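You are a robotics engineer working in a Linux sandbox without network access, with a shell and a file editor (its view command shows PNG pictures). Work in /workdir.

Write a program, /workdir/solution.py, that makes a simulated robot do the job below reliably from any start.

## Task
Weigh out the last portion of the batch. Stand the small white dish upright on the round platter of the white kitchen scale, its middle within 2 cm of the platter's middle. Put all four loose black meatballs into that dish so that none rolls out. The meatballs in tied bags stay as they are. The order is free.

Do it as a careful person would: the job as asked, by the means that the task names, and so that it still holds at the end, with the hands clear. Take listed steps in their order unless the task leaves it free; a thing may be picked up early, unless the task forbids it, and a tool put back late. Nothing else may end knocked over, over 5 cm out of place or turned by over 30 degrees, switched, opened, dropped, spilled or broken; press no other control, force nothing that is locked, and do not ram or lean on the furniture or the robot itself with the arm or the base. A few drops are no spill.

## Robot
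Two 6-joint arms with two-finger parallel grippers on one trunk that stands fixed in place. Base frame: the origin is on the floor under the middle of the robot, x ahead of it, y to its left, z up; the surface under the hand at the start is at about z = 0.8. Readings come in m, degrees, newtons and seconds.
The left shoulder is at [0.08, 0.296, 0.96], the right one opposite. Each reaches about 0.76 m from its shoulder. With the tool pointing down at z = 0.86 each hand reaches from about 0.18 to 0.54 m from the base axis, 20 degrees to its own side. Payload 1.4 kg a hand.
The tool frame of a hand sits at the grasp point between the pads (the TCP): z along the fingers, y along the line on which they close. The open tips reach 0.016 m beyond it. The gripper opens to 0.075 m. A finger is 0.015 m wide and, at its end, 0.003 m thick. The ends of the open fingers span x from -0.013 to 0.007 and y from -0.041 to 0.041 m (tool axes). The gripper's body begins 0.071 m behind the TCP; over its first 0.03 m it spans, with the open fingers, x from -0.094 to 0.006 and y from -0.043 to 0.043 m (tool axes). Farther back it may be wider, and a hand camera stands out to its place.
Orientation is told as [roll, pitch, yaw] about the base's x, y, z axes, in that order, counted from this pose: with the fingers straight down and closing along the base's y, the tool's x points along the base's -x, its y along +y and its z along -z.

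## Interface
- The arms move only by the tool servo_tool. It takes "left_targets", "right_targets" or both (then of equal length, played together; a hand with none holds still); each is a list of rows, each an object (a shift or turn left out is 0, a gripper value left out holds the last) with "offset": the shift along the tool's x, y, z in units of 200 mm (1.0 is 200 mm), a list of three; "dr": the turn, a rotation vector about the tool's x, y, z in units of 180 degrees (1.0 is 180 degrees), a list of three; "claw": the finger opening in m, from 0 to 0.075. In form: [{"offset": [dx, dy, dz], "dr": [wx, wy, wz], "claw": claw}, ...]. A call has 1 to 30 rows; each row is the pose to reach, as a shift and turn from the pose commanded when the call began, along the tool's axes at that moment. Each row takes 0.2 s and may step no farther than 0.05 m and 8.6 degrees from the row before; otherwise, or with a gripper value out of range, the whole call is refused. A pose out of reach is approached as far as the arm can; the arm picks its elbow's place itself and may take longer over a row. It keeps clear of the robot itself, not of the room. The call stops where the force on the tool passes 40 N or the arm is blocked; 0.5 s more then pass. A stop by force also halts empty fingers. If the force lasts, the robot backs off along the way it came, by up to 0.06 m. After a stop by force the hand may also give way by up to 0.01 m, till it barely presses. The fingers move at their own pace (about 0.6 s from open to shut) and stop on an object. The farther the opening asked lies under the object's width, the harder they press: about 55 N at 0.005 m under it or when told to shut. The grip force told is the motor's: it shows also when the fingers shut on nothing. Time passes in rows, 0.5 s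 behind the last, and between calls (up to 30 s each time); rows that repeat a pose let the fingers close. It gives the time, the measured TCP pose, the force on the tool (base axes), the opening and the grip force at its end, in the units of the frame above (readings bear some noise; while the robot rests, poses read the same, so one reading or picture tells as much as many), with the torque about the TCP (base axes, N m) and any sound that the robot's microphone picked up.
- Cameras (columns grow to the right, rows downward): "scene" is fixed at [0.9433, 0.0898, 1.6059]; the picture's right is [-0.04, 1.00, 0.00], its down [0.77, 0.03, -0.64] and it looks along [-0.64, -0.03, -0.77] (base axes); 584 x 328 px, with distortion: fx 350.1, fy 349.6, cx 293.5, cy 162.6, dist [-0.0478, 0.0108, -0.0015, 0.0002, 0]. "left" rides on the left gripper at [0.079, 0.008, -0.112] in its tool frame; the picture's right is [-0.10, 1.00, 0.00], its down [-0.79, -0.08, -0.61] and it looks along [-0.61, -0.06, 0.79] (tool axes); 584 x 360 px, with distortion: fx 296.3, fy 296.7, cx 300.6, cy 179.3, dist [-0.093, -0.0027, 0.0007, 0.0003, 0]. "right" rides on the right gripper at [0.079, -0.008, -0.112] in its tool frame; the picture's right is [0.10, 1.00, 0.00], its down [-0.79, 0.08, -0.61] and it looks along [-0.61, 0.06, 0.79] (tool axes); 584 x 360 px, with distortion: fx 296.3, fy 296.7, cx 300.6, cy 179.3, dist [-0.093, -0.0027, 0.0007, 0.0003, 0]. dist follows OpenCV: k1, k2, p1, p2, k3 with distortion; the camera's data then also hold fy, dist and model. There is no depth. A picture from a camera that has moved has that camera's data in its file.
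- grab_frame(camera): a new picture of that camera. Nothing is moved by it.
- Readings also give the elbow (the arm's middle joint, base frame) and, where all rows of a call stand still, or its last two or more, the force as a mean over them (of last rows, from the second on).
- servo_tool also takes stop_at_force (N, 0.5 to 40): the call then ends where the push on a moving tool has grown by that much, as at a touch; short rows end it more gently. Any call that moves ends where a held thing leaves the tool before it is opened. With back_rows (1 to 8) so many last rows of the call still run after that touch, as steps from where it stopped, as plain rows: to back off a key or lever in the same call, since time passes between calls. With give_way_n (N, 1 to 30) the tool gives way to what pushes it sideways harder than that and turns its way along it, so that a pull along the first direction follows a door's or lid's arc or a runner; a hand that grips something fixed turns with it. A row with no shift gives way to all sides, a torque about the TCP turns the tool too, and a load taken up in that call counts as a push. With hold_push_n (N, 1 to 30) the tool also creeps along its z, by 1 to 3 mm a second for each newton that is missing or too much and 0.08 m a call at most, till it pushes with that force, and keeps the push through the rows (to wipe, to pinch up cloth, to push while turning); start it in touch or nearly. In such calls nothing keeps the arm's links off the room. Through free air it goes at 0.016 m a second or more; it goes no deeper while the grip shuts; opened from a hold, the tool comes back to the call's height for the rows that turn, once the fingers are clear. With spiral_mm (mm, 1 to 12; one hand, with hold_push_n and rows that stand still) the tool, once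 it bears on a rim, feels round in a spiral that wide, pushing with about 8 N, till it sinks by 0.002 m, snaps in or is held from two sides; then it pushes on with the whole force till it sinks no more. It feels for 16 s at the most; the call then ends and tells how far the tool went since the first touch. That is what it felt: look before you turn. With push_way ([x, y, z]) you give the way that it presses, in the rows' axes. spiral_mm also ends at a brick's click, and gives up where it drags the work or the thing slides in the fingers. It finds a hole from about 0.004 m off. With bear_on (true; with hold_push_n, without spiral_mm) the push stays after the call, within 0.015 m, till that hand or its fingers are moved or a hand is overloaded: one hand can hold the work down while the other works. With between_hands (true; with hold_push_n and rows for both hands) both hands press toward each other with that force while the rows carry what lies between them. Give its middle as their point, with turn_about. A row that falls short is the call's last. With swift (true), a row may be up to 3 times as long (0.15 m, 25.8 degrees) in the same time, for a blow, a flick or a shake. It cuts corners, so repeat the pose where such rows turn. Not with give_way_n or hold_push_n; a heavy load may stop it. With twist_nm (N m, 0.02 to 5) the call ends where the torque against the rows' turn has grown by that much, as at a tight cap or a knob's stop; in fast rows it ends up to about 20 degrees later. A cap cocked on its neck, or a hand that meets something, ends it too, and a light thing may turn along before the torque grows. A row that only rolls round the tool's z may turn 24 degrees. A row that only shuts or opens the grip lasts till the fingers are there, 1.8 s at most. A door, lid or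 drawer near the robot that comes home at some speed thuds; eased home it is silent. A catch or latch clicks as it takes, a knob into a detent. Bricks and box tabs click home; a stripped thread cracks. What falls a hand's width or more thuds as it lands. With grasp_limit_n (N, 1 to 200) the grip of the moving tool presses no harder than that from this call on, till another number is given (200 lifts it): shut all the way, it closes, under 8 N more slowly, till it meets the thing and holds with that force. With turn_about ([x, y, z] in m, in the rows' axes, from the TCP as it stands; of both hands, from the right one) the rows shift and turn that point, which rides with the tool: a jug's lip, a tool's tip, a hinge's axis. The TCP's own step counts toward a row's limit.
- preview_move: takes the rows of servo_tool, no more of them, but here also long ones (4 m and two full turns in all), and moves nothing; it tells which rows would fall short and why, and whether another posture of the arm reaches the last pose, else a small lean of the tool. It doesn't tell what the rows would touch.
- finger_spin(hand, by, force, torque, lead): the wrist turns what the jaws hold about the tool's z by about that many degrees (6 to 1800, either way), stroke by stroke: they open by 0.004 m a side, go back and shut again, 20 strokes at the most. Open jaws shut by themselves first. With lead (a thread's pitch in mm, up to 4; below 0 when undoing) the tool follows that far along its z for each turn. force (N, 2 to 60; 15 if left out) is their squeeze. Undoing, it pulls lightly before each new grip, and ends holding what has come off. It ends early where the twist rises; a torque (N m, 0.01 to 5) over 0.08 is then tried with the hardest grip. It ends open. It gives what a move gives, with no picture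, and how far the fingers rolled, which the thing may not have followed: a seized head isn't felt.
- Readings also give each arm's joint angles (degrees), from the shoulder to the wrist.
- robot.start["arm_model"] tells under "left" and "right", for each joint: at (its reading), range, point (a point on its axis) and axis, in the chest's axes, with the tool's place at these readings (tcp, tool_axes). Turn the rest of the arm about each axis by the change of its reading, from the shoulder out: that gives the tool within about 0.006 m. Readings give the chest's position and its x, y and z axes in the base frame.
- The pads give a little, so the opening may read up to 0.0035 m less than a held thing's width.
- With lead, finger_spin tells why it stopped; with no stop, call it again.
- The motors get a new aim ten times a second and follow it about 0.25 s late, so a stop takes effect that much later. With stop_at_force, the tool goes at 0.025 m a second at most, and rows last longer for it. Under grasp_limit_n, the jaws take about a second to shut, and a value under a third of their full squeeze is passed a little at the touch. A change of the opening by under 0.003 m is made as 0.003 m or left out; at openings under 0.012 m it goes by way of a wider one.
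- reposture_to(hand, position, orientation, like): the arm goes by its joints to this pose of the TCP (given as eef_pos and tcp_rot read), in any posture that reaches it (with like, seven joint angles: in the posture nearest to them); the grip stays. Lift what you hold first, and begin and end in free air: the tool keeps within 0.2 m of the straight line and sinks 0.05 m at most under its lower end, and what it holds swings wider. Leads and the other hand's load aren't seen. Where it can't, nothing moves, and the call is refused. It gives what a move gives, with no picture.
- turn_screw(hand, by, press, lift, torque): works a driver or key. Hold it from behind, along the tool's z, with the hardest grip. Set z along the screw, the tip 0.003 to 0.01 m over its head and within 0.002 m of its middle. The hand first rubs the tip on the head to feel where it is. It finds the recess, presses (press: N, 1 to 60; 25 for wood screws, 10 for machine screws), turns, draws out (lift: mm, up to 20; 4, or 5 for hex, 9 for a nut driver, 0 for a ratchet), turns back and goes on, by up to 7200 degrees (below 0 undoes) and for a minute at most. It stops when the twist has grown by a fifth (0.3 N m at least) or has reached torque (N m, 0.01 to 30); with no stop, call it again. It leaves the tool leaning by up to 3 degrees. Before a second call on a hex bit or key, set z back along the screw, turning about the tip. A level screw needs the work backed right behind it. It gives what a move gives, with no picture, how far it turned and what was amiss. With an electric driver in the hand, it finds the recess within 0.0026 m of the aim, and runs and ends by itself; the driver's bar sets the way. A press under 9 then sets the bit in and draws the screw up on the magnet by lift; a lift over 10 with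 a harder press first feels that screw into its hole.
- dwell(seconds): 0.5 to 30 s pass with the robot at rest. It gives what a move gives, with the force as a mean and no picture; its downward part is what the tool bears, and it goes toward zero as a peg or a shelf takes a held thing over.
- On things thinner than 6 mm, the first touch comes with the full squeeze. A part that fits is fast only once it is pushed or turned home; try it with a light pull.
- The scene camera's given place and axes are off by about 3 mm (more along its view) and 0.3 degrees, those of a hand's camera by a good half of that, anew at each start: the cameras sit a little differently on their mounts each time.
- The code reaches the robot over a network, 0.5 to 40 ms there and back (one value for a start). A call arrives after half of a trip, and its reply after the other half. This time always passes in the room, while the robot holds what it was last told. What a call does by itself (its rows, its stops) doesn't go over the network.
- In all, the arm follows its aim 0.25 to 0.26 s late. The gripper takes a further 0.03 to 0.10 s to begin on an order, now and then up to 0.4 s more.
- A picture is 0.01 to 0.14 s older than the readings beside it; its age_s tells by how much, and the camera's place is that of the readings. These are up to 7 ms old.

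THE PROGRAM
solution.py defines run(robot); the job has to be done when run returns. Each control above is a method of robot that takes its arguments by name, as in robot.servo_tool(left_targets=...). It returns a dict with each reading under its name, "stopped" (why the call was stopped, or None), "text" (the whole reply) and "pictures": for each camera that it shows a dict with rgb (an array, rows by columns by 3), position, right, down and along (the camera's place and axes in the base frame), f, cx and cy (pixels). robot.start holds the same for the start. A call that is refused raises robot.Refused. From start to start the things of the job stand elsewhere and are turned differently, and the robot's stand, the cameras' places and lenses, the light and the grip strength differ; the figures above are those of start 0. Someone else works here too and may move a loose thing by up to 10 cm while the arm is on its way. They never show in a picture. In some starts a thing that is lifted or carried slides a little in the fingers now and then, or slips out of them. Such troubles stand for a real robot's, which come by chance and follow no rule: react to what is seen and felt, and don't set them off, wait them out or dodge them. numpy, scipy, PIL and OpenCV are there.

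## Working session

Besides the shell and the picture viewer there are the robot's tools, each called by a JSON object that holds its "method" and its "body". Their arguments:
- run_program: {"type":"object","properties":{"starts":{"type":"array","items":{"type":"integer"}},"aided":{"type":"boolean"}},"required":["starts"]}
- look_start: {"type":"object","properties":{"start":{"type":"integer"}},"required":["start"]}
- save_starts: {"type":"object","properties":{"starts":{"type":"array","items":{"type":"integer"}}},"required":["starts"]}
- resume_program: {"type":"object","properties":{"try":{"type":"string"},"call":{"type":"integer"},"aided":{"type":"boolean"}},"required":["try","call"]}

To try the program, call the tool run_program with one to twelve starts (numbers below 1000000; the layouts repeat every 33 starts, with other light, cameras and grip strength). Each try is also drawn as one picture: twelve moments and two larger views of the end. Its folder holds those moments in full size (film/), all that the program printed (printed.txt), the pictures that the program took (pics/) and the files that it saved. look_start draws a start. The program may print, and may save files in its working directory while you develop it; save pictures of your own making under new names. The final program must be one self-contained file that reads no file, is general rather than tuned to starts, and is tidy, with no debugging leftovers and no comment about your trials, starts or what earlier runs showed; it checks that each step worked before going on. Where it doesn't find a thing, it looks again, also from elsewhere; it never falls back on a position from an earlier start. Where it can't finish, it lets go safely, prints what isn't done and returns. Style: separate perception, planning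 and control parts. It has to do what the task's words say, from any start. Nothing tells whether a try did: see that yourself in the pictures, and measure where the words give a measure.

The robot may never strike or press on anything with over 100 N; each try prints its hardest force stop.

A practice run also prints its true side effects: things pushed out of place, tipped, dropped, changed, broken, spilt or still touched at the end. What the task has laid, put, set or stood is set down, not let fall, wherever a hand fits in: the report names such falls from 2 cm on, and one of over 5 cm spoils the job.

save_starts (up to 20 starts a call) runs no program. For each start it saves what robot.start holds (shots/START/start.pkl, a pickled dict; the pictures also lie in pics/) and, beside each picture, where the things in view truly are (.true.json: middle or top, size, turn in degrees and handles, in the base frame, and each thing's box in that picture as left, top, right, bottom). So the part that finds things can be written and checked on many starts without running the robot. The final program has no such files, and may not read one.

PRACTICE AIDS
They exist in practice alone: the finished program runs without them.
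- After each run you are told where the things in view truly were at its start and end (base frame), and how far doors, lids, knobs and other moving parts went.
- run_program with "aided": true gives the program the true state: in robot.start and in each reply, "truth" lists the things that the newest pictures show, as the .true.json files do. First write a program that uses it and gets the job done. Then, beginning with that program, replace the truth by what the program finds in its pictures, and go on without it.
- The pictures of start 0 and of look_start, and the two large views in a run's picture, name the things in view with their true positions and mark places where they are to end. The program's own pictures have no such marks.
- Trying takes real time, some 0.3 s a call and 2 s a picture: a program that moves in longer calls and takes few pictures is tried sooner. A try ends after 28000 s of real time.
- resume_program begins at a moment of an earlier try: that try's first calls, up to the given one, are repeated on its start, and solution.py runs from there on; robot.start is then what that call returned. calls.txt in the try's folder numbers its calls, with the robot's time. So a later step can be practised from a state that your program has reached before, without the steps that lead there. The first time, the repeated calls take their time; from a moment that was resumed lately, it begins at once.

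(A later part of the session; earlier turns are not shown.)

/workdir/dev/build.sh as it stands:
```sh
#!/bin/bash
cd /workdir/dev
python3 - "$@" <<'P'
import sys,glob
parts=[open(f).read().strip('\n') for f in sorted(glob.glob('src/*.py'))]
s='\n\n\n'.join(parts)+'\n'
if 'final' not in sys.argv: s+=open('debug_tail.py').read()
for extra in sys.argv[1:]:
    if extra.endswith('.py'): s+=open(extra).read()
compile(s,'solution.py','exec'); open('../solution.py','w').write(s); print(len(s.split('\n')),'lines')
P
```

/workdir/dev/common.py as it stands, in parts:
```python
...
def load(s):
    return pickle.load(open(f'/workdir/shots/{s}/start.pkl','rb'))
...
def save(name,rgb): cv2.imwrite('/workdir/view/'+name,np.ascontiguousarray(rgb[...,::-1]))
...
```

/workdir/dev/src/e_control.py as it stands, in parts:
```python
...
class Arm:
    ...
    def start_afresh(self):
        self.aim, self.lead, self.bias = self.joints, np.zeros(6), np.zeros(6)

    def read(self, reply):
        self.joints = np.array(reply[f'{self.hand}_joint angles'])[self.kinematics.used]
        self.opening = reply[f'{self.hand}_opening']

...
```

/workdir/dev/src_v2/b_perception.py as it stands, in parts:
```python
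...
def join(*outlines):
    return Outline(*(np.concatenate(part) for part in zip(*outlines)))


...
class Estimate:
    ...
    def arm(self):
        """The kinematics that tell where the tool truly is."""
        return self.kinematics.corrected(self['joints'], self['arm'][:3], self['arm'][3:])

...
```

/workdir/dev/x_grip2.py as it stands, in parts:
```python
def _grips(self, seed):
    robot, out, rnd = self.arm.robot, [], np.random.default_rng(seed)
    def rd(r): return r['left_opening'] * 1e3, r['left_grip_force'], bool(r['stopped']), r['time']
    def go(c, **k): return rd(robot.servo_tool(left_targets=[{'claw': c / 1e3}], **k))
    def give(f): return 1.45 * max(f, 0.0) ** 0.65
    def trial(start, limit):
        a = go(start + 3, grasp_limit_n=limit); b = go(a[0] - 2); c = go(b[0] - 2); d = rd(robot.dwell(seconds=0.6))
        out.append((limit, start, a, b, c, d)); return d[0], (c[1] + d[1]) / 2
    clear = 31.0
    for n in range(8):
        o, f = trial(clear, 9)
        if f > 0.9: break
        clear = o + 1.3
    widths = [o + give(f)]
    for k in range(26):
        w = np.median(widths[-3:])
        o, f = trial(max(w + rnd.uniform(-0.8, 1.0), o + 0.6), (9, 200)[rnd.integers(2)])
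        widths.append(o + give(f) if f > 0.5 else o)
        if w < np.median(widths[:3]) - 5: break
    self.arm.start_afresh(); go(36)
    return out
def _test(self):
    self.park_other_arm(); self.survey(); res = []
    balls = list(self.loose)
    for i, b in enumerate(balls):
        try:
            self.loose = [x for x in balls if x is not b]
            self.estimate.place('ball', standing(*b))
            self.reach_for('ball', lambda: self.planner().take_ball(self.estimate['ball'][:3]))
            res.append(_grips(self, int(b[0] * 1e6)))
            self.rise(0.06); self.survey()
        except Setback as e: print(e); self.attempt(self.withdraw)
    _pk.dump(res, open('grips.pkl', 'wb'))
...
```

{"method": "run_program", "body": {"starts": [5,14,16,17,23]}}

```text
start 5: the program ran to its end; ended at 512 s after 465 calls; force stops 0; side effects: meatball broken; meatball broken; picture: runs/053_start5/film.png
truly, at the start (base frame, m): dip dish middle [0.467, 0.264, 0.815], turned -18.0 degrees; scale platter middle [0.515, -0.03, 0.834], turned -90.0 degrees; black meatball middle [0.596, 0.22, 0.814], turned -14.0 degrees; black meatball middle [0.625, 0.165, 0.814], turned -173.0 degrees; black meatball middle [0.589, 0.279, 0.814], turned 145.0 degrees; black meatball middle [0.638, 0.276, 0.815], turned -56.0 degrees; light key middle [0.399, -0.086, 0.828], slid to -0.0 (shut 0.0, open 0.001); tare key middle [0.399, -0.064, 0.828], slid to -0.0 (shut 0.0, open 0.001); power key middle [0.399, -0.042, 0.828], slid to -0.0 (shut 0.0, open 0.001); zip bag of flour middle [0.593, -0.48, 0.828], turned -76.0 degrees; zip bag of flour middle [0.601, -0.486, 0.82], turned -83.0 degrees; zip bag of flour middle [0.609, -0.492,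 0.812], turned -93.0 degrees; kitchen scale middle [0.48, -0.03, 0.816], turned -90.0 degrees; zip bag of flour middle [0.617, -0.496, 0.804], turned -86.0 degrees; tied meatball bag middle [0.712, -0.217, 0.839], turned -90.0 degrees; pack of plastic bags middle [0.719, -0.363, 0.811], turned -92.0 degrees
truly, at the end (base frame, m): dip dish middle [0.467, 0.264, 0.815], turned -18.0 degrees; scale platter middle [0.515, -0.03, 0.834], turned -90.0 degrees; black meatball middle [0.596, 0.218, 0.814], turned -11.0 degrees; black meatball middle [0.626, 0.165, 0.814], turned -171.0 degrees; black meatball middle [0.588, 0.279, 0.814], turned 152.0 degrees; black meatball middle [0.637, 0.276, 0.814], turned -53.0 degrees; power key middle [0.399, -0.042, 0.828], slid to -0.0 (shut 0.0, open 0.001); tare key middle [0.399, -0.064, 0.828], slid to -0.0 (shut 0.0, open 0.001); kitchen scale middle [0.48, -0.03, 0.816], turned -90.0 degrees; light key middle [0.399, -0.086, 0.828], slid to -0.0 (shut 0.0, open 0.001); zip bag of flour middle [0.593, -0.48, 0.828], turned -76.0 degrees; zip bag of flour middle [0.601, -0.486, 0.82], turned -83.0 degrees; zip bag of flour middle [0.609, -0.492, 0.812], turned -93.0 degrees; zip bag of flour middle [0.617, -0.496, 0.804], turned -86.0 degrees; steel tray middle [0.709, 0.23, 0.824], turned -93.0 degrees
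truly, parts that move: light key slides from 0 (shut) to 1 (open) mm: -0 at the start, -0 to -0 on the way, -0 at the end; tare key slides from 0 (shut) to 1 (open) mm: -0 at the start, -0 to -0 on the way, -0 at the end; power key slides from 0 (shut) to 1 (open) mm: -0 at the start, -0 to -0 on the way, -0 at the end

start 14: the program ran to its end; ended at 442 s after 388 calls; force stops 0; side effects: meatball broken; meatball broken; meatball broken; meatball broken; picture: runs/053_start14/film.png
truly, at the start (base frame, m): dip dish middle [0.383, 0.105, 0.815], turned 90.0 degrees; scale platter middle [0.465, -0.03, 0.834], turned -90.0 degrees; black meatball middle [0.546, 0.22, 0.814], turned -14.0 degrees; black meatball middle [0.575, 0.165, 0.814], turned -173.0 degrees; black meatball middle [0.539, 0.279, 0.814], turned 145.0 degrees; black meatball middle [0.588, 0.276, 0.815], turned -56.0 degrees; light key middle [0.349, -0.086, 0.828], slid to -0.0 (shut 0.0, open 0.001); zip bag of flour middle [0.543, -0.48, 0.828], turned -76.0 degrees; tare key middle [0.349, -0.064, 0.828], slid to -0.0 (shut 0.0, open 0.001); zip bag of flour middle [0.551, -0.486, 0.82], turned -83.0 degrees; zip bag of flour middle [0.559, -0.492, 0.812], turned -93.0 degrees; power key middle [0.349, -0.042, 0.828], slid to -0.0 (shut 0.0, open 0.001); zip bag of flour middle [0.567, -0.496, 0.804], turned -86.0 degrees; kitchen scale middle [0.43, -0.03, 0.816], turned -90.0 degrees; tied meatball bag middle [0.662, -0.217, 0.839], turned -90.0 degrees; pack of plastic bags middle [0.669, -0.363, 0.811], turned -92.0 degrees
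truly, at the end (base frame, m): dip dish middle [0.383, 0.105, 0.815], turned 90.0 degrees; scale platter middle [0.465, -0.03, 0.834], turned -90.0 degrees; black meatball middle [0.547, 0.219, 0.814], turned -19.0 degrees; black meatball middle [0.574, 0.165, 0.814], turned -170.0 degrees; black meatball middle [0.538, 0.28, 0.814], turned 150.0 degrees; black meatball middle [0.587, 0.275, 0.814], turned -58.0 degrees; power key middle [0.349, -0.042, 0.828], slid to -0.0 (shut 0.0, open 0.001); kitchen scale middle [0.43, -0.03, 0.816], turned -90.0 degrees; tare key middle [0.349, -0.064, 0.828], slid to -0.0 (shut 0.0, open 0.001); light key middle [0.349, -0.086, 0.828], slid to -0.0 (shut 0.0, open 0.001); zip bag of flour middle [0.543, -0.48, 0.828], turned -76.0 degrees; zip bag of flour middle [0.551, -0.486, 0.82], turned -83.0 degrees; zip bag of flour middle [0.559, -0.492, 0.812], turned -93.0 degrees; steel tray middle [0.658, 0.23, 0.824], turned -93.0 degrees; pack of plastic bags middle [0.669, -0.363, 0.811], turned -92.0 degrees
truly, parts that move: light key slides from 0 (shut) to 1 (open) mm: -0 at the start, -0 to -0 on the way, -0 at the end; tare key slides from 0 (shut) to 1 (open) mm: -0 at the start, -0 to -0 on the way, -0 at the end; power key slides from 0 (shut) to 1 (open) mm: -0 at the start, -0 to -0 on the way, -0 at the end

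start 16: the program ran to its end; ended at 593 s after 549 calls; force stops 0; side effects: meatball broken; meatball broken; meatball broken; picture: runs/053_start16/film.png
truly, at the start (base frame, m): dip dish middle [0.426, 0.128, 0.815], turned -103.0 degrees; scale platter middle [0.465, -0.08, 0.834], turned -90.0 degrees; black meatball middle [0.546, 0.17, 0.814], turned -14.0 degrees; black meatball middle [0.575, 0.115, 0.814], turned -173.0 degrees; black meatball middle [0.539, 0.229, 0.814], turned 145.0 degrees; black meatball middle [0.588, 0.226, 0.815], turned -56.0 degrees; light key middle [0.349, -0.136, 0.828], slid to -0.0 (shut 0.0, open 0.001); tare key middle [0.349, -0.114, 0.828], slid to -0.0 (shut 0.0, open 0.001); power key middle [0.349, -0.092, 0.828], slid to -0.0 (shut 0.0, open 0.001); kitchen scale middle [0.43, -0.08, 0.816], turned -90.0 degrees; tied meatball bag middle [0.662, -0.267, 0.839], turned -90.0 degrees; zip bag of flour middle [0.543, -0.53, 0.828], turned -76.0 degrees; zip bag of flour middle [0.551, -0.536, 0.82], turned -83.0 degrees; zip bag of flour middle [0.559, -0.542, 0.812], turned -93.0 degrees; pack of plastic bags middle [0.669, -0.413, 0.811], turned -92.0 degrees; zip bag of flour middle [0.567, -0.546, 0.804], turned -86.0 degrees
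truly, at the end (base frame, m): dip dish middle [0.426, 0.128, 0.815], turned -103.0 degrees; scale platter middle [0.465, -0.08, 0.834], turned -90.0 degrees; black meatball middle [0.547, 0.169, 0.814], turned -24.0 degrees; black meatball middle [0.575, 0.114, 0.814], turned -166.0 degrees; black meatball middle [0.538, 0.227, 0.814], turned 147.0 degrees; black meatball middle [0.587, 0.226, 0.814], turned -55.0 degrees; power key middle [0.349, -0.092, 0.828], slid to -0.0 (shut 0.0, open 0.001); light key middle [0.349, -0.136, 0.828], slid to -0.0 (shut 0.0, open 0.001); kitchen scale middle [0.43, -0.08, 0.816], turned -90.0 degrees; tare key middle [0.349, -0.114, 0.828], slid to -0.0 (shut 0.0, open 0.001); zip bag of flour middle [0.543, -0.53, 0.828], turned -76.0 degrees; zip bag of flour middle [0.551, -0.536, 0.82], turned -83.0 degrees; steel tray middle [0.659, 0.18, 0.824], turned -93.0 degrees; zip bag of flour middle [0.559, -0.542, 0.812], turned -93.0 degrees; pack of plastic bags middle [0.669, -0.413, 0.811], turned -92.0 degrees
truly, parts that move: light key slides from 0 (shut) to 1 (open) mm: -0 at the start, -0 to -0 on the way, -0 at the end; tare key slides from 0 (shut) to 1 (open) mm: -0 at the start, -0 to -0 on the way, -0 at the end; power key slides from 0 (shut) to 1 (open) mm: -0 at the start, -0 to -0 on the way, -0 at the end

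start 17: the program ran to its end; ended at 439 s after 401 calls; force stops 0; side effects: meatball broken; meatball broken; meatball broken; picture: runs/053_start17/film.png
truly, at the start (base frame, m): dip dish middle [0.39, 0.253, 0.815], turned -49.0 degrees; scale platter middle [0.465, -0.08, 0.834], turned -90.0 degrees; black meatball middle [0.546, 0.17, 0.814], turned -14.0 degrees; black meatball middle [0.575, 0.115, 0.814], turned -173.0 degrees; black meatball middle [0.539, 0.229, 0.814], turned 145.0 degrees; black meatball middle [0.588, 0.226, 0.815], turned -56.0 degrees; light key middle [0.349, -0.136, 0.828], slid to -0.0 (shut 0.0, open 0.001); tare key middle [0.349, -0.114, 0.828], slid to -0.0 (shut 0.0, open 0.001); power key middle [0.349, -0.092, 0.828], slid to -0.0 (shut 0.0, open 0.001); kitchen scale middle [0.43, -0.08, 0.816], turned -90.0 degrees; tied meatball bag middle [0.662, -0.267, 0.839], turned -90.0 degrees; zip bag of flour middle [0.543, -0.53, 0.828], turned -76.0 degrees; zip bag of flour middle [0.551, -0.536, 0.82], turned -83.0 degrees; zip bag of flour middle [0.559, -0.542, 0.812], turned -93.0 degrees; pack of plastic bags middle [0.669, -0.413, 0.811], turned -92.0 degrees; zip bag of flour middle [0.567, -0.546, 0.804], turned -86.0 degrees
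truly, at the end (base frame, m): dip dish middle [0.39, 0.253, 0.815], turned -49.0 degrees; scale platter middle [0.465, -0.08, 0.834], turned -90.0 degrees; black meatball middle [0.548, 0.173, 0.814], turned -15.0 degrees; black meatball middle [0.575, 0.117, 0.814], turned -171.0 degrees; black meatball middle [0.538, 0.228, 0.814], turned 150.0 degrees; black meatball middle [0.586, 0.227, 0.814], turned -54.0 degrees; power key middle [0.349, -0.092, 0.828], slid to -0.0 (shut 0.0, open 0.001); kitchen scale middle [0.43, -0.08, 0.816], turned -90.0 degrees; tare key middle [0.349, -0.114, 0.828], slid to -0.0 (shut 0.0, open 0.001); light key middle [0.349, -0.136, 0.828], slid to -0.0 (shut 0.0, open 0.001); zip bag of flour middle [0.543, -0.53, 0.828], turned -76.0 degrees; zip bag of flour middle [0.551, -0.536, 0.82], turned -83.0 degrees; steel tray middle [0.659, 0.181, 0.824], turned -93.0 degrees; zip bag of flour middle [0.559, -0.542, 0.812], turned -93.0 degrees; zip bag of flour middle [0.567, -0.546, 0.804], turned -86.0 degrees; pack of plastic bags middle [0.669, -0.413, 0.811], turned -92.0 degrees
truly, parts that move: light key slides from 0 (shut) to 1 (open) mm: -0 at the start, -0 to -0 on the way, -0 at the end; tare key slides from 0 (shut) to 1 (open) mm: -0 at the start, -0 to -0 on the way, -0 at the end; power key slides from 0 (shut) to 1 (open) mm: -0 at the start, -0 to -0 on the way, -0 at the end

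start 23: the program ran to its end; ended at 429 s after 377 calls; force stops 0; side effects: meatball broken; meatball broken; meatball broken; meatball broken; picture: runs/053_start23/film.png
truly, at the start (base frame, m): dip dish middle [0.334, 0.161, 0.815], turned 60.0 degrees; scale platter middle [0.465, -0.08, 0.834], turned -90.0 degrees; black meatball middle [0.546, 0.17, 0.814], turned -14.0 degrees; black meatball middle [0.575, 0.115, 0.814], turned -173.0 degrees; black meatball middle [0.539, 0.229, 0.814], turned 145.0 degrees; black meatball middle [0.588, 0.226, 0.815], turned -56.0 degrees; light key middle [0.349, -0.136, 0.828], slid to -0.0 (shut 0.0, open 0.001); tare key middle [0.349, -0.114, 0.828], slid to -0.0 (shut 0.0, open 0.001); power key middle [0.349, -0.092, 0.828], slid to -0.0 (shut 0.0, open 0.001); kitchen scale middle [0.43, -0.08, 0.816], turned -90.0 degrees; tied meatball bag middle [0.662, -0.267, 0.839], turned -90.0 degrees; zip bag of flour middle [0.543, -0.53, 0.828], turned -76.0 degrees; zip bag of flour middle [0.551, -0.536, 0.82], turned -83.0 degrees; zip bag of flour middle [0.559, -0.542, 0.812], turned -93.0 degrees; pack of plastic bags middle [0.669, -0.413, 0.811], turned -92.0 degrees; zip bag of flour middle [0.567, -0.546, 0.804], turned -86.0 degrees
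truly, at the end (base frame, m): dip dish middle [0.334, 0.161, 0.815], turned 60.0 degrees; scale platter middle [0.465, -0.08, 0.834], turned -90.0 degrees; black meatball middle [0.549, 0.172, 0.814], turned -16.0 degrees; black meatball middle [0.575, 0.114, 0.814], turned -168.0 degrees; black meatball middle [0.537, 0.233, 0.814], turned 154.0 degrees; black meatball middle [0.587, 0.227, 0.814], turned -54.0 degrees; power key middle [0.349, -0.092, 0.828], slid to -0.0 (shut 0.0, open 0.001); kitchen scale middle [0.43, -0.08, 0.816], turned -90.0 degrees; light key middle [0.349, -0.136, 0.828], slid to -0.0 (shut 0.0, open 0.001); tare key middle [0.349, -0.114, 0.828], slid to -0.0 (shut 0.0, open 0.001); zip bag of flour middle [0.543, -0.53, 0.828], turned -76.0 degrees; zip bag of flour middle [0.551, -0.536, 0.82], turned -83.0 degrees; steel tray middle [0.659, 0.18, 0.824], turned -93.0 degrees; zip bag of flour middle [0.559, -0.542, 0.812], turned -93.0 degrees; zip bag of flour middle [0.567, -0.546, 0.804], turned -86.0 degrees; pack of plastic bags middle [0.669, -0.413, 0.811], turned -92.0 degrees
truly, parts that move: light key slides from 0 (shut) to 1 (open) mm: -0 at the start, -0 to -0 on the way, -0 at the end; tare key slides from 0 (shut) to 1 (open) mm: -0 at the start, -0 to -0 on the way, -0 at the end; power key slides from 0 (shut) to 1 (open) mm: -0 at the start, -0 to -0 on the way, -0 at the end
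```

```bash
cd /workdir/dev && cat > t_grip4.py <<'P'
import glob,pickle,sys,numpy as np
give=lambda f:1.45*max(f,0)**.65
R=[]
for f in sorted(glob.glob(f'/workdir/runs/{sys.argv[1]}*/grips.pkl')):
    for g in pickle.load(open(f,'rb')):
        F=np.array([(t[4][1]+t[5][1])/2 for t in g]); W=np.array([t[5][0]+give(x) for t,x in zip(g,F)])
        i0=int(np.argmax(F>0.9)); ref=[W[i0]]
        for i in range(i0+1,len(g)-1):
            lim,st,a,b,c,d=g[i]; w=np.median(ref[-3:])
            dent=(W[i+1]<w-1.2 and (i+2>=len(g) or W[i+2]<w-1.2))
            R.append((lim,b[0]-w,b[1],b[0]-c[0]+c[1]/4.5,F[i],dent,a[0]-b[0]+b[1]/4.5,c[2],c[3]-b[3],d[0]-c[0],b[2],a[2]))
            if dent:
                print(f.split('/')[-2][4:],lim,'w %.1f'%w,' | '.join('%.1f/%.1f%s'%(x[0],x[1],'!'*x[2]) for x in (a,b,c,d)),'dt %.1f %.1f'%(b[3]-a[3],c[3]-b[3]),'next',' '.join('%.1f/%.1f'%t[5][:2] for t in g[i+1:i+3])); break
            if F[i]>.5: ref.append(W[i])
R=np.array(R,float); np.save('/tmp/R.npy',R)
for lim in (9,200):
    for lo,hi in ((-3,-1),(-1,-.6),(-.6,-.3),(-.3,0),(0,.3),(.3,.6),(.6,1),(1,3)):
        m=(R[:,0]==lim)&(R[:,1]>=lo)&(R[:,1]<hi)
        if m.any(): print(lim,(lo,hi),'n',m.sum(),'Fb %.2f'%R[m,2].mean(),'F',np.percentile(R[m,4],[0,50,100]).round(1),'odd step',(abs(R[m,3]-3)>.6).sum(),'odd pre',(abs(R[m,6]-3)>.6).sum(),'stops',int(R[m,7].sum()),'dents',int(R[m,5].sum()))
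P
python3 t_grip4.py 053
```

```text
start14 9 w 27.5 31.2/0.0 | 28.3/0.6 | 26.4/0.1 | 26.4/0.0 dt 1.2 1.5 next 24.5/0.2 23.5/0.2
start14 9 w 25.0 28.6/0.0 | 25.7/0.1 | 23.8/0.1 | 23.8/0.1 dt 0.8 1.4 next 21.6/0.0 21.6/0.1
start14 200 w 24.9 27.8/0.0 | 25.0/0.6 | 22.3/1.9 | 22.3/1.9 dt 1.3 0.7 next 22.1/0.1 21.1/0.0
start14 9 w 24.6 28.1/0.2 | 25.2/0.1 | 22.8/1.5 | 22.8/2.1 dt 1.2 1.3 next 22.8/0.2 21.1/0.4
start16 200 w 29.0 31.0/0.0 | 28.1/0.1 | 28.1/0.1 | 28.1/0.1 dt 1.3 0.7 next 25.7/0.0 23.1/2.2
start16 200 w 25.3 27.7/0.0 | 24.8/0.0 | 24.8/0.0 | 24.8/0.1 dt 1.3 0.7 next 22.4/0.0 23.8/0.0
start17 200 w 24.3 28.4/0.1 | 25.4/0.1 | 22.7/1.6 | 22.7/1.1 dt 1.2 0.7 next 22.8/0.1 22.8/0.1
start17 9 w 24.7 26.9/0.0 | 24.1/0.5 | 21.7/0.1 | 21.7/0.1 dt 1.3 1.4 next 19.7/0.1 18.8/0.5
start17 9 w 28.0 30.4/0.0 | 27.6/0.7 | 26.0/2.1 | 26.0/2.4 dt 1.3 1.2 next 25.7/0.3 24.9/0.5
start23 200 w 24.7 28.4/0.1 | 25.2/0.0 | 22.6/1.3! | 22.6/2.1 dt 0.8 0.8 next 22.6/0.0 22.6/0.1
start23 200 w 21.1 24.4/0.0 | 21.4/0.3 | 18.6/1.7 | 18.8/1.8 dt 1.3 0.7 next 17.6/0.1 17.6/0.1
start23 9 w 27.7 30.8/0.1 | 28.0/0.4 | 26.0/1.3 | 26.0/1.6 dt 1.3 1.4 next 26.0/0.0 24.2/0.3
start23 9 w 24.8 28.4/0.1 | 25.4/0.0 | 23.2/0.1 | 23.4/0.1 dt 0.8 1.7 next 21.4/0.1 21.4/0.1
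start5 200 w 28.9 32.2/0.0 | 29.2/0.0 | 26.4/1.1 | 26.4/1.5 dt 1.3 1.2 next 25.8/1.6 25.2/2.1
start5 9 w 25.8 28.9/0.0 | 26.0/0.0 | 24.0/0.0 | 24.0/0.1 dt 0.8 1.6 next 22.0/0.1 21.2/0.7
start5 200 w 25.1 29.2/0.0 | 26.2/0.1 | 23.5/1.4 | 23.5/1.5 dt 1.3 1.2 next 23.0/0.1 21.0/0.1
9 (-1, -0.6) n 5 Fb 0.50 F [0.  0.1 4.2] odd step 3 odd pre 0 stops 0 dents 1
9 (-0.6, -0.3) n 13 Fb 0.53 F [0.7 1.9 4.3] odd step 7 odd pre 0 stops 0 dents 1
9 (-0.3, 0) n 6 Fb 0.45 F [1.5 2.3 3.2] odd step 3 odd pre 0 stops 0 dents 0
9 (0, 0.3) n 14 Fb 0.41 F [0.  1.7 2.6] odd step 6 odd pre 0 stops 0 dents 1
9 (0.3, 0.6) n 13 Fb 0.22 F [0.8 1.7 7.4] odd step 5 odd pre 0 stops 0 dents 2
9 (0.6, 1) n 18 Fb 0.11 F [0.  1.4 2.2] odd step 6 odd pre 0 stops 0 dents 3
9 (1, 3) n 11 Fb 0.09 F [0.  1.  1.8] odd step 6 odd pre 1 stops 0 dents 0
200 (-1, -0.6) n 5 Fb 0.58 F [0.1 2.7 2.7] odd step 1 odd pre 0 stops 4 dents 1
200 (-0.6, -0.3) n 13 Fb 0.52 F [0.  2.5 2.7] odd step 1 odd pre 0 stops 4 dents 1
200 (-0.3, 0) n 19 Fb 0.34 F [0.  2.1 2.6] odd step 0 odd pre 0 stops 6 dents 0
200 (0, 0.3) n 23 Fb 0.38 F [1.4 2.  2.6] odd step 0 odd pre 0 stops 8 dents 2
200 (0.3, 0.6) n 20 Fb 0.26 F [1.  1.8 2.5] odd step 0 odd pre 0 stops 6 dents 2
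200 (0.6, 1) n 16 Fb 0.24 F [1.  1.5 2. ] odd step 0 odd pre 0 stops 3 dents 0
200 (1, 3) n 11 Fb 0.10 F [0.  1.4 2. ] odd step 1 odd pre 0 stops 0 dents 2
```

```bash
cd /workdir/dev && cat > t_grip5.py <<'P'
import glob,pickle,sys,numpy as np
give=lambda f:1.45*max(f,0)**.65
for f in sorted(glob.glob(f'/workdir/runs/{sys.argv[1]}*/grips.pkl')):
    for g in pickle.load(open(f,'rb')):
        F=np.array([(t[4][1]+t[5][1])/2 for t in g]); W=np.array([t[5][0]+give(x) for t,x in zip(g,F)])
        i0=int(np.argmax(F>0.9)); ref=[W[i0]]
        for i in range(i0+1,len(g)):
            w=np.median(ref[-3:])
            if W[i]<w-1.2:
                for j in (i-1,i):
                    lim,st,a,b,c,d=g[j]
                    print((f.split('/')[-2][9:]+' w %.1f'%w).ljust(10) if j<i else ' '*10,'%3d'%lim,' | '.join('%.1f/%.1f%s'%(x[0],x[1],'!'*x[2]) for x in (a,b,c,d)),'dt %.1f %.1f %.1f'%(a[3]-g[j-1][5][3],b[3]-a[3],c[3]-b[3]))
                break
            if F[i]>.5: ref.append(W[i])
P
python3 t_grip5.py 053
```

```text
14 w 27.5    9 31.2/0.0 | 28.3/0.6 | 26.4/0.1 | 26.4/0.0 dt 1.0 1.2 1.5
           200 30.5/0.1 | 27.4/0.1 | 24.5/0.0 | 24.5/0.2 dt 0.8 1.2 0.8
14 w 25.0    9 28.6/0.0 | 25.7/0.1 | 23.8/0.1 | 23.8/0.1 dt 0.9 0.8 1.4
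           200 27.6/0.2 | 24.7/0.1 | 21.6/0.1 | 21.6/0.0 dt 0.9 1.3 1.3
14 w 24.6  200 27.8/0.0 | 25.0/0.6 | 22.3/1.9 | 22.3/1.9 dt 0.9 1.3 0.7
             9 27.4/0.0 | 24.5/0.0 | 22.1/0.0 | 22.1/0.1 dt 0.7 1.3 1.5
14 w 24.6    9 28.1/0.2 | 25.2/0.1 | 22.8/1.5 | 22.8/2.1 dt 1.0 1.2 1.3
             9 27.6/0.1 | 24.7/0.5 | 22.8/0.0 | 22.8/0.2 dt 1.0 1.2 1.3
16 w 29.0    9 32.3/0.1 | 29.0/0.2 | 27.4/1.0 | 27.4/1.4 dt 0.7 1.2 0.9
             9 31.4/0.0 | 28.4/0.4 | 27.1/0.0 | 27.1/0.0 dt 1.0 1.2 1.6
16 w 25.3    9 28.4/0.1 | 25.4/0.5 | 23.8/0.2 | 23.8/0.0 dt 0.7 1.2 1.5
             9 27.7/0.1 | 24.8/0.1 | 21.8/0.5 | 21.8/0.9 dt 0.7 1.2 0.7
16 w 25.3    9 29.0/0.0 | 26.1/0.1 | 23.4/1.4 | 23.4/1.7 dt 0.7 0.7 1.2
             9 28.4/0.0 | 25.4/0.4 | 23.8/0.1 | 23.8/0.0 dt 1.0 1.2 1.2
17 w 24.5  200 28.4/0.1 | 25.4/0.1 | 22.7/1.6 | 22.7/1.1 dt 1.0 1.2 0.7
             9 27.7/0.2 | 24.7/0.4 | 22.8/0.0! | 22.8/0.1 dt 1.0 0.7 1.2
17 w 24.7    9 27.5/0.0 | 24.6/0.8 | 22.9/1.1 | 22.9/1.8 dt 0.9 1.2 1.0
             9 26.9/0.0 | 24.1/0.5 | 21.7/0.1 | 21.7/0.1 dt 0.9 1.3 1.4
17 w 28.2    9 30.4/0.0 | 27.6/0.7 | 26.0/2.1 | 26.0/2.4 dt 0.9 1.3 1.2
             9 31.0/0.1 | 28.1/0.7 | 25.8/0.4! | 25.7/0.3 dt 0.9 1.3 1.8
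23 w 24.7  200 28.4/0.1 | 25.2/0.0 | 22.6/1.3! | 22.6/2.1 dt 0.9 0.8 0.8
           200 27.6/0.2 | 24.6/0.2 | 22.6/0.1! | 22.6/0.0 dt 0.7 1.3 0.7
23 w 21.1  200 24.4/0.0 | 21.4/0.3 | 18.6/1.7 | 18.8/1.8 dt 0.7 1.3 0.7
             9 23.8/0.0 | 20.8/0.0 | 20.8/0.4 | 17.6/0.1 dt 0.8 1.2 1.4
23 w 27.7    9 30.8/0.1 | 28.0/0.4 | 26.0/1.3 | 26.0/1.6 dt 0.9 1.3 1.4
             9 31.2/0.0 | 28.2/0.3 | 26.0/0.1 | 26.0/0.0 dt 0.9 1.3 1.3
23 w 24.8    9 28.4/0.1 | 25.4/0.0 | 23.2/0.1 | 23.4/0.1 dt 0.9 0.8 1.7
             9 27.4/0.0 | 24.4/0.1 | 21.4/0.2 | 21.4/0.1 dt 0.8 1.2 1.3
5 w 25.8     9 29.8/0.0 | 26.6/0.1 | 23.9/1.7 | 23.9/1.4 dt 1.3 1.3 1.2
             9 28.9/0.0 | 26.0/0.0 | 24.0/0.0 | 24.0/0.1 dt 0.9 0.8 1.6
5 w 25.1   200 29.2/0.0 | 26.2/0.1 | 23.5/1.4 | 23.5/1.5 dt 0.9 1.3 1.2
             9 27.5/0.0 | 24.6/0.8 | 23.0/0.0 | 23.0/0.1 dt 0.9 1.3 1.4
```

```bash
cd /workdir/dev && python3 - <<'P'
import glob,pickle,numpy as np,collections
P=[]
for f in sorted(glob.glob('/workdir/runs/051*/grips.pkl')):
    for g in pickle.load(open(f,'rb')):
        for t,r in g:
            for k,x in enumerate(t): P.append((x[1]-x[0]-x[2]/4.5,x[2],x[4],x[3],k,int(f.split('start')[1].split('/')[0])))
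P=np.array(P,float)
for name,m in (('first free',(P[:,4]==0)&(P[:,1]<.3)),('later free',(P[:,4]>0)&(P[:,1]<.3)),('first contact',(P[:,4]==0)&(P[:,1]>=.3)),('later contact',(P[:,4]>0)&(P[:,1]>=.3))):
    print(name,m.sum(),'stops',int(P[m,3].sum()),'dev',sorted(collections.Counter((np.round(P[m,0]*2)/2).tolist()).items()))
    print('    dt',sorted(collections.Counter(np.round(P[m,2],1).tolist()).items()))
    o=m&(abs(P[:,0])>.6); print('    odd dt',sorted(collections.Counter(np.round(P[o,2],1).tolist()).items()),'by start',collections.Counter(P[o,5].tolist()))
P
python3 - <<'P'
import glob,pickle,numpy as np,collections
A=[];B=[]
for f in sorted(glob.glob('/workdir/runs/053*/grips.pkl')):
    for g in pickle.load(open(f,'rb')):
        for i in range(1,len(g)):
            lim,st,a,b,c,d=g[i]; p=g[i-1][5]
            A.append((lim,a[0]-(st+3),a[0]-p[0],a[3]-p[3],a[2])); B.append((lim,a[0]-b[0]+b[1]/4.5,b[3]-a[3],b[2],b[1]))
A=np.array(A,float);B=np.array(B,float)
for lim in (9,200):
    m=A[:,0]==lim
    print(lim,'open err',sorted(collections.Counter((np.round(A[m,1]*2)/2).tolist()).items()),'frac of change',np.histogram((A[m,2]+.5)%1-.5,5,(-.5,.5))[0],'stops',A[m,4].sum())
    print('   pre step',sorted(collections.Counter((np.round(B[m,1]*2)/2).tolist()).items()),'dt',sorted(collections.Counter(np.round(B[m,2],1).tolist()).items()),'stops',B[m,3].sum())
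P
```

```text
first free 264 stops 0 dev [(0.0, 247), (1.0, 14), (1.5, 3)]
    dt [(0.7, 50), (0.8, 11), (0.9, 127), (1.0, 66), (1.1, 4), (1.2, 2), (1.4, 1), (1.7, 3)]
    odd dt [(0.7, 3), (0.8, 1), (0.9, 6), (1.0, 3), (1.2, 1), (1.7, 3)] by start Counter({14.0: 10, 23.0: 6, 5.0: 1})
later free 262 stops 4 dev [(0.0, 235), (1.0, 19), (1.5, 8)]
    dt [(0.7, 63), (0.8, 36), (0.9, 108), (1.0, 41), (1.1, 4), (1.4, 1), (1.7, 9)]
    odd dt [(0.7, 3), (0.8, 4), (0.9, 10), (1.0, 1), (1.7, 9)] by start Counter({14.0: 20, 5.0: 4, 23.0: 3})
first contact 42 stops 2 dev [(-0.5, 1), (-0.0, 41)]
    dt [(0.7, 6), (0.8, 2), (0.9, 20), (1.0, 14)]
    odd dt [] by start Counter()
later contact 698 stops 373 dev [(-2.5, 2), (-2.0, 8), (-1.5, 15), (-1.0, 19), (-0.5, 23), (-0.0, 630), (0.5, 1)]
    dt [(0.7, 82), (0.8, 35), (0.9, 193), (1.0, 239), (1.1, 103), (1.2, 23), (1.3, 12), (1.4, 4), (1.5, 5), (1.7, 1), (5.5, 1)]
    odd dt [(0.7, 4), (0.8, 6), (0.9, 12), (1.0, 9), (1.1, 14), (1.2, 2), (5.5, 1)] by start Counter({14.0: 17, 5.0: 17, 23.0: 14})
9 open err [(-0.5, 78), (-0.0, 111), (0.5, 58)] frac of change [  0  36 175  24  12] stops 0.0
   pre step [(0.0, 1), (2.5, 3), (3.0, 235), (3.5, 7), (4.0, 1)] dt [(0.7, 52), (0.8, 29), (1.2, 77), (1.3, 89)] stops 0.0
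200 open err [(-0.5, 49), (0.0, 79), (0.5, 74)] frac of change [  0  35 154   8   5] stops 0.0
   pre step [(2.5, 1), (3.0, 196), (3.5, 5)] dt [(0.7, 43), (0.8, 19), (1.2, 63), (1.3, 77)] stops 0.0
```

```bash
cd /workdir/dev && python3 - <<'P'
s=open('x_grip2.py').read()
head='''def _grips(self, seed):
    robot, out, rnd = self.arm.robot, [], np.random.default_rng(seed)
    def rd(r): return r['left_opening'] * 1e3, r['left_grip_force'], bool(r['stopped']), r['time']
    def go(c, **k): return rd(robot.servo_tool(left_targets=[{'claw': c / 1e3}], **k))
    def give(f): return 1.45 * max(f, 0.0) ** 0.65
    def trial(start, w):
        a = go(start + 3, grasp_limit_n=200); b = go(a[0] - 2.1); c = go(b[0] - 2.1)
        out.append((w, start, a, b, c)); return c[:2]
    clear, widths, o, low = 31.0, [], 0, 0
    while len(out) < 130 and clear > 19:
        if not widths:
            o, f = trial(clear, 0); clear = o + 1.8
            if f > 0.9: widths = [o + give(f)]
            continue
        w = np.median(widths[-5:])
        o, f = trial(max(w + rnd.uniform(-0.3, 1.1), o + 0.6), w)
        if f > 0.5: widths.append(o + give(f)); low = 0
        else: low += 1
        if low > 1: widths, low, clear = [], 0, o + 1.8
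    self.arm.start_afresh(); go(36)
    return out
'''
open('x_grip2.py','w').write(head+s[s.index('def _test'):])
P
./build.sh x_grip2.py
```

```text
1444 lines
```

{"method": "run_program", "body": {"starts": [5,14,17,23], "aided": true}}

```text
start 5: the program ran to its end; ended at 1588 s after 1621 calls; force stops 0; side effects: none; picture: runs/054_start5/film.png
truly, at the start (base frame, m): dip dish middle [0.467, 0.264, 0.815], turned -18.0 degrees; scale platter middle [0.515, -0.03, 0.834], turned -90.0 degrees; black meatball middle [0.596, 0.22, 0.814], turned -14.0 degrees; black meatball middle [0.625, 0.165, 0.814], turned -173.0 degrees; black meatball middle [0.589, 0.279, 0.814], turned 145.0 degrees; black meatball middle [0.638, 0.276, 0.815], turned -56.0 degrees; light key middle [0.399, -0.086, 0.828], slid to -0.0 (shut 0.0, open 0.001); tare key middle [0.399, -0.064, 0.828], slid to -0.0 (shut 0.0, open 0.001); power key middle [0.399, -0.042, 0.828], slid to -0.0 (shut 0.0, open 0.001); zip bag of flour middle [0.593, -0.48, 0.828], turned -76.0 degrees; zip bag of flour middle [0.601, -0.486, 0.82], turned -83.0 degrees; zip bag of flour middle [0.609, -0.492, 0.812], turned -93.0 degrees; kitchen scale middle [0.48, -0.03, 0.816], turned -90.0 degrees; zip bag of flour middle [0.617, -0.496, 0.804], turned -86.0 degrees; tied meatball bag middle [0.712, -0.217, 0.839], turned -90.0 degrees; pack of plastic bags middle [0.719, -0.363, 0.811], turned -92.0 degrees
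truly, at the end (base frame, m): dip dish middle [0.467, 0.264, 0.815], turned -18.0 degrees; scale platter middle [0.515, -0.03, 0.834], turned -90.0 degrees; black meatball middle [0.601, 0.218, 0.814], turned -9.0 degrees; black meatball middle [0.625, 0.165, 0.814], turned -170.0 degrees; black meatball middle [0.588, 0.277, 0.814], turned 146.0 degrees; black meatball middle [0.637, 0.278, 0.814], turned -48.0 degrees; power key middle [0.399, -0.042, 0.828], slid to -0.0 (shut 0.0, open 0.001); tare key middle [0.399, -0.064, 0.828], slid to -0.0 (shut 0.0, open 0.001); kitchen scale middle [0.48, -0.03, 0.816], turned -90.0 degrees; light key middle [0.399, -0.086, 0.828], slid to -0.0 (shut 0.0, open 0.001); zip bag of flour middle [0.593, -0.48, 0.828], turned -76.0 degrees; zip bag of flour middle [0.601, -0.486, 0.82], turned -83.0 degrees; zip bag of flour middle [0.609, -0.492, 0.812], turned -93.0 degrees; zip bag of flour middle [0.617, -0.496, 0.804], turned -86.0 degrees; steel tray middle [0.709, 0.23, 0.824], turned -93.0 degrees
truly, parts that move: light key slides from 0 (shut) to 1 (open) mm: -0 at the start, -0 to -0 on the way, -0 at the end; tare key slides from 0 (shut) to 1 (open) mm: -0 at the start, -0 to -0 on the way, -0 at the end; power key slides from 0 (shut) to 1 (open) mm: -0 at the start, -0 to -0 on the way, -0 at the end

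start 14: the program ran to its end; ended at 1599 s after 1620 calls; force stops 0; side effects: none; picture: runs/054_start14/film.png
truly, at the start (base frame, m): dip dish middle [0.383, 0.105, 0.815], turned 90.0 degrees; scale platter middle [0.465, -0.03, 0.834], turned -90.0 degrees; black meatball middle [0.546, 0.22, 0.814], turned -14.0 degrees; black meatball middle [0.575, 0.165, 0.814], turned -173.0 degrees; black meatball middle [0.539, 0.279, 0.814], turned 145.0 degrees; black meatball middle [0.588, 0.276, 0.815], turned -56.0 degrees; light key middle [0.349, -0.086, 0.828], slid to -0.0 (shut 0.0, open 0.001); zip bag of flour middle [0.543, -0.48, 0.828], turned -76.0 degrees; tare key middle [0.349, -0.064, 0.828], slid to -0.0 (shut 0.0, open 0.001); zip bag of flour middle [0.551, -0.486, 0.82], turned -83.0 degrees; zip bag of flour middle [0.559, -0.492, 0.812], turned -93.0 degrees; power key middle [0.349, -0.042, 0.828], slid to -0.0 (shut 0.0, open 0.001); zip bag of flour middle [0.567, -0.496, 0.804], turned -86.0 degrees; kitchen scale middle [0.43, -0.03, 0.816], turned -90.0 degrees; tied meatball bag middle [0.662, -0.217, 0.839], turned -90.0 degrees; pack of plastic bags middle [0.669, -0.363, 0.811], turned -92.0 degrees
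truly, at the end (base frame, m): dip dish middle [0.383, 0.105, 0.815], turned 90.0 degrees; scale platter middle [0.465, -0.03, 0.834], turned -90.0 degrees; black meatball middle [0.554, 0.216, 0.814], turned -16.0 degrees; black meatball middle [0.574, 0.164, 0.814], turned -169.0 degrees; black meatball middle [0.539, 0.279, 0.814], turned 145.0 degrees; black meatball middle [0.586, 0.276, 0.814], turned -60.0 degrees; power key middle [0.349, -0.042, 0.828], slid to -0.0 (shut 0.0, open 0.001); kitchen scale middle [0.43, -0.03, 0.816], turned -90.0 degrees; tare key middle [0.349, -0.064, 0.828], slid to -0.0 (shut 0.0, open 0.001); light key middle [0.349, -0.086, 0.828], slid to -0.0 (shut 0.0, open 0.001); zip bag of flour middle [0.543, -0.48, 0.828], turned -76.0 degrees; zip bag of flour middle [0.551, -0.486, 0.82], turned -83.0 degrees; zip bag of flour middle [0.559, -0.492, 0.812], turned -93.0 degrees; steel tray middle [0.659, 0.23, 0.824], turned -93.0 degrees; pack of plastic bags middle [0.669, -0.363, 0.811], turned -92.0 degrees
truly, parts that move: light key slides from 0 (shut) to 1 (open) mm: -0 at the start, -0 to -0 on the way, -0 at the end; tare key slides from 0 (shut) to 1 (open) mm: -0 at the start, -0 to -0 on the way, -0 at the end; power key slides from 0 (shut) to 1 (open) mm: -0 at the start, -0 to -0 on the way, -0 at the end

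start 17: the program ran to its end; ended at 1194 s after 1223 calls; force stops 0; side effects: none; picture: runs/054_start17/film.png
truly, at the start (base frame, m): dip dish middle [0.39, 0.253, 0.815], turned -49.0 degrees; scale platter middle [0.465, -0.08, 0.834], turned -90.0 degrees; black meatball middle [0.546, 0.17, 0.814], turned -14.0 degrees; black meatball middle [0.575, 0.115, 0.814], turned -173.0 degrees; black meatball middle [0.539, 0.229, 0.814], turned 145.0 degrees; black meatball middle [0.588, 0.226, 0.815], turned -56.0 degrees; light key middle [0.349, -0.136, 0.828], slid to -0.0 (shut 0.0, open 0.001); tare key middle [0.349, -0.114, 0.828], slid to -0.0 (shut 0.0, open 0.001); power key middle [0.349, -0.092, 0.828], slid to -0.0 (shut 0.0, open 0.001); kitchen scale middle [0.43, -0.08, 0.816], turned -90.0 degrees; tied meatball bag middle [0.662, -0.267, 0.839], turned -90.0 degrees; zip bag of flour middle [0.543, -0.53, 0.828], turned -76.0 degrees; zip bag of flour middle [0.551, -0.536, 0.82], turned -83.0 degrees; zip bag of flour middle [0.559, -0.542, 0.812], turned -93.0 degrees; pack of plastic bags middle [0.669, -0.413, 0.811], turned -92.0 degrees; zip bag of flour middle [0.567, -0.546, 0.804], turned -86.0 degrees
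truly, at the end (base frame, m): dip dish middle [0.39, 0.253, 0.815], turned -49.0 degrees; scale platter middle [0.465, -0.08, 0.834], turned -90.0 degrees; black meatball middle [0.546, 0.17, 0.814], turned -14.0 degrees; black meatball middle [0.575, 0.109, 0.814], turned -163.0 degrees; black meatball middle [0.541, 0.226, 0.814], turned 152.0 degrees; black meatball middle [0.586, 0.229, 0.814], turned -54.0 degrees; power key middle [0.349, -0.092, 0.828], slid to -0.0 (shut 0.0, open 0.001); kitchen scale middle [0.43, -0.08, 0.816], turned -90.0 degrees; light key middle [0.349, -0.136, 0.828], slid to -0.0 (shut 0.0, open 0.001); tare key middle [0.349, -0.114, 0.828], slid to -0.0 (shut 0.0, open 0.001); zip bag of flour middle [0.543, -0.53, 0.828], turned -76.0 degrees; zip bag of flour middle [0.551, -0.536, 0.82], turned -83.0 degrees; steel tray middle [0.659, 0.18, 0.824], turned -93.0 degrees; zip bag of flour middle [0.559, -0.542, 0.812], turned -93.0 degrees; zip bag of flour middle [0.567, -0.546, 0.804], turned -86.0 degrees; pack of plastic bags middle [0.669, -0.413, 0.811], turned -92.0 degrees
truly, parts that move: light key slides from 0 (shut) to 1 (open) mm: -0 at the start, -0 to -0 on the way, -0 at the end; tare key slides from 0 (shut) to 1 (open) mm: -0 at the start, -0 to -0 on the way, -0 at the end; power key slides from 0 (shut) to 1 (open) mm: -0 at the start, -0 to -0 on the way, -0 at the end
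the ball is not where it was

start 23: the program ran to its end; ended at 391 s after 366 calls; force stops 0; side effects: meatball broken; meatball broken; meatball broken; meatball broken; picture: runs/054_start23/film.png
truly, at the start (base frame, m): dip dish middle [0.334, 0.161, 0.815], turned 60.0 degrees; scale platter middle [0.465, -0.08, 0.834], turned -90.0 degrees; black meatball middle [0.546, 0.17, 0.814], turned -14.0 degrees; black meatball middle [0.575, 0.115, 0.814], turned -173.0 degrees; black meatball middle [0.539, 0.229, 0.814], turned 145.0 degrees; black meatball middle [0.588, 0.226, 0.815], turned -56.0 degrees; light key middle [0.349, -0.136, 0.828], slid to -0.0 (shut 0.0, open 0.001); tare key middle [0.349, -0.114, 0.828], slid to -0.0 (shut 0.0, open 0.001); power key middle [0.349, -0.092, 0.828], slid to -0.0 (shut 0.0, open 0.001); kitchen scale middle [0.43, -0.08, 0.816], turned -90.0 degrees; tied meatball bag middle [0.662, -0.267, 0.839], turned -90.0 degrees; zip bag of flour middle [0.543, -0.53, 0.828], turned -76.0 degrees; zip bag of flour middle [0.551, -0.536, 0.82], turned -83.0 degrees; zip bag of flour middle [0.559, -0.542, 0.812], turned -93.0 degrees; pack of plastic bags middle [0.669, -0.413, 0.811], turned -92.0 degrees; zip bag of flour middle [0.567, -0.546, 0.804], turned -86.0 degrees
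truly, at the end (base frame, m): dip dish middle [0.334, 0.161, 0.815], turned 60.0 degrees; scale platter middle [0.465, -0.08, 0.834], turned -90.0 degrees; black meatball middle [0.549, 0.169, 0.814], turned -16.0 degrees; black meatball middle [0.576, 0.113, 0.814], turned -166.0 degrees; black meatball middle [0.539, 0.231, 0.814], turned 153.0 degrees; black meatball middle [0.586, 0.228, 0.814], turned -55.0 degrees; power key middle [0.349, -0.092, 0.828], slid to -0.0 (shut 0.0, open 0.001); kitchen scale middle [0.43, -0.08, 0.816], turned -90.0 degrees; light key middle [0.349, -0.136, 0.828], slid to -0.0 (shut 0.0, open 0.001); tare key middle [0.349, -0.114, 0.828], slid to -0.0 (shut 0.0, open 0.001); zip bag of flour middle [0.543, -0.53, 0.828], turned -76.0 degrees; zip bag of flour middle [0.551, -0.536, 0.82], turned -83.0 degrees; steel tray middle [0.66, 0.18, 0.824], turned -93.0 degrees; zip bag of flour middle [0.559, -0.542, 0.812], turned -93.0 degrees; zip bag of flour middle [0.567, -0.546, 0.804], turned -86.0 degrees; pack of plastic bags middle [0.669, -0.413, 0.811], turned -92.0 degrees
truly, parts that move: light key slides from 0 (shut) to 1 (open) mm: -0 at the start, -0 to -0 on the way, -0 at the end; tare key slides from 0 (shut) to 1 (open) mm: -0 at the start, -0 to -0 on the way, -0 at the end; power key slides from 0 (shut) to 1 (open) mm: -0 at the start, -0 to -0 on the way, -0 at the end
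```

```bash
cd /workdir/dev && cat > t_grip6.py <<'P'
import glob,pickle,sys,numpy as np,collections
give=lambda f:1.45*max(f,0)**.65
for f in sorted(glob.glob(f'/workdir/runs/{sys.argv[1]}*/grips.pkl')):
    R=[];shown=0
    for g in pickle.load(open(f,'rb')):
        for i,(w,st,a,b,c) in enumerate(g):
            R.append((w,b[0]-w,b[1],b[0]-c[0],c[1],c[2],c[3]-b[3],a[0]-b[0]))
            if w and c[1]<.6 and shown<int(sys.argv[2]) and g[i-1][4][1]>.6:
                shown+=1; print('   w %.1f'%w,' | '.join('%.1f/%.1f%s'%(x[0],x[1],'!'*x[2]) for x in (a,b,c)),'dt %.1f %.1f'%(b[3]-a[3],c[3]-b[3]), 'next', ['%.1f/%.1f'%t[4][:2] for t in g[i+1:i+2]])
    R=np.array(R,float); m=(R[:,0]>0)&(R[:,4]>.6)
    print(f.split('/')[-2],m.sum(),'kp %.1f'%(R[m,4].mean()/(3-R[m,3]).mean()),'step sd %.2f'%(R[m,3]+R[m,4]/5).std(),'stops %.2f'%R[m,5].mean(),'dt',sorted(collections.Counter(np.round(R[m,6],1).tolist()).items()))
    print('   gap:Fb:F',' '.join('%.1f:%.2f:%.2f(%d)'%(lo,R[k,2].mean(),R[k,4].mean(),k.sum()) for lo in np.arange(-.8,1.6,.4) for k in [m&(R[:,1]>=lo)&(R[:,1]<lo+.4)] if k.any()))
P
python3 t_grip6.py 054 9
```

```text
   w 27.9 31.7/0.1 | 28.8/0.1 | 26.2/0.4 dt 1.3 1.2 next ['25.4/2.1']
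054_start14 501 kp 5.5 step sd 0.14 stops 0.47 dt [(0.7, 32), (0.8, 85), (0.9, 236), (1.0, 90), (1.1, 4), (1.2, 31), (1.3, 23)]
   gap:Fb:F -0.8:0.59:2.73(18) -0.4:0.56:2.39(77) 0.0:0.48:2.03(139) 0.4:0.38:1.75(137) 0.8:0.28:1.55(95) 1.2:0.13:1.45(35)
054_start17 375 kp 5.4 step sd 0.07 stops 0.58 dt [(0.7, 36), (0.8, 79), (0.9, 187), (1.0, 36), (1.1, 4), (1.2, 22), (1.3, 11)]
   gap:Fb:F -0.8:0.52:2.57(9) -0.4:0.60:2.33(52) 0.0:0.49:1.97(102) 0.4:0.37:1.76(104) 0.8:0.29:1.55(81) 1.2:0.14:1.33(27)
   w 24.4 27.8/0.0 | 24.8/0.8 | 23.2/0.0 dt 0.8 1.2 next ['21.2/0.3']
   w 20.8 23.6/0.0 | 20.6/0.7 | 18.8/0.0! dt 1.3 0.8 next ['18.8/0.2']
   w 24.6 28.8/0.1 | 25.8/0.0 | 23.8/0.1 dt 0.7 1.5 next ['21.8/0.0']
   w 28.4 30.8/0.1 | 27.8/0.4 | 26.0/0.0 dt 0.8 1.4 next ['26.0/0.1']
   w 22.9 26.4/0.0 | 23.4/0.0 | 21.0/0.0 dt 0.7 1.4 next ['21.0/0.1']
   w 19.2 22.2/0.0 | 19.2/0.5 | 16.8/0.0! dt 0.8 0.9 next ['15.8/0.0']
   w 24.9 27.2/0.1 | 24.4/0.7 | 22.6/0.1 dt 0.8 1.4 next ['22.6/0.0']
   w 20.8 23.8/0.2 | 20.8/0.2 | 18.4/0.2! dt 0.8 0.8 next ['18.4/0.1']
054_start23 39 kp 8.6 step sd 0.42 stops 0.31 dt [(0.7, 2), (0.8, 6), (0.9, 15), (1.0, 4), (1.2, 7), (1.3, 5)]
   gap:Fb:F -0.8:0.70:2.40(2) -0.4:0.35:2.77(4) 0.0:0.29:1.97(11) 0.4:0.17:1.65(13) 0.8:0.14:1.26(8) 1.2:0.00:1.10(1)
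   w 25.2 29.0/0.0 | 26.0/0.0 | 23.3/0.5 dt 1.2 1.3 next ['22.7/2.0']
   w 29.4 33.4/0.1 | 30.4/0.0 | 27.6/0.5 dt 1.2 1.3 next ['27.8/1.4']
054_start5 501 kp 5.1 step sd 0.10 stops 0.38 dt [(0.7, 91), (0.8, 86), (0.9, 151), (1.0, 40), (1.1, 6), (1.2, 78), (1.3, 49)]
   gap:Fb:F -0.8:0.62:2.79(20) -0.4:0.39:2.44(86) 0.0:0.32:2.02(139) 0.4:0.16:1.75(141) 0.8:0.10:1.47(86) 1.2:0.07:1.32(28) 1.6:0.20:0.80(1)
```

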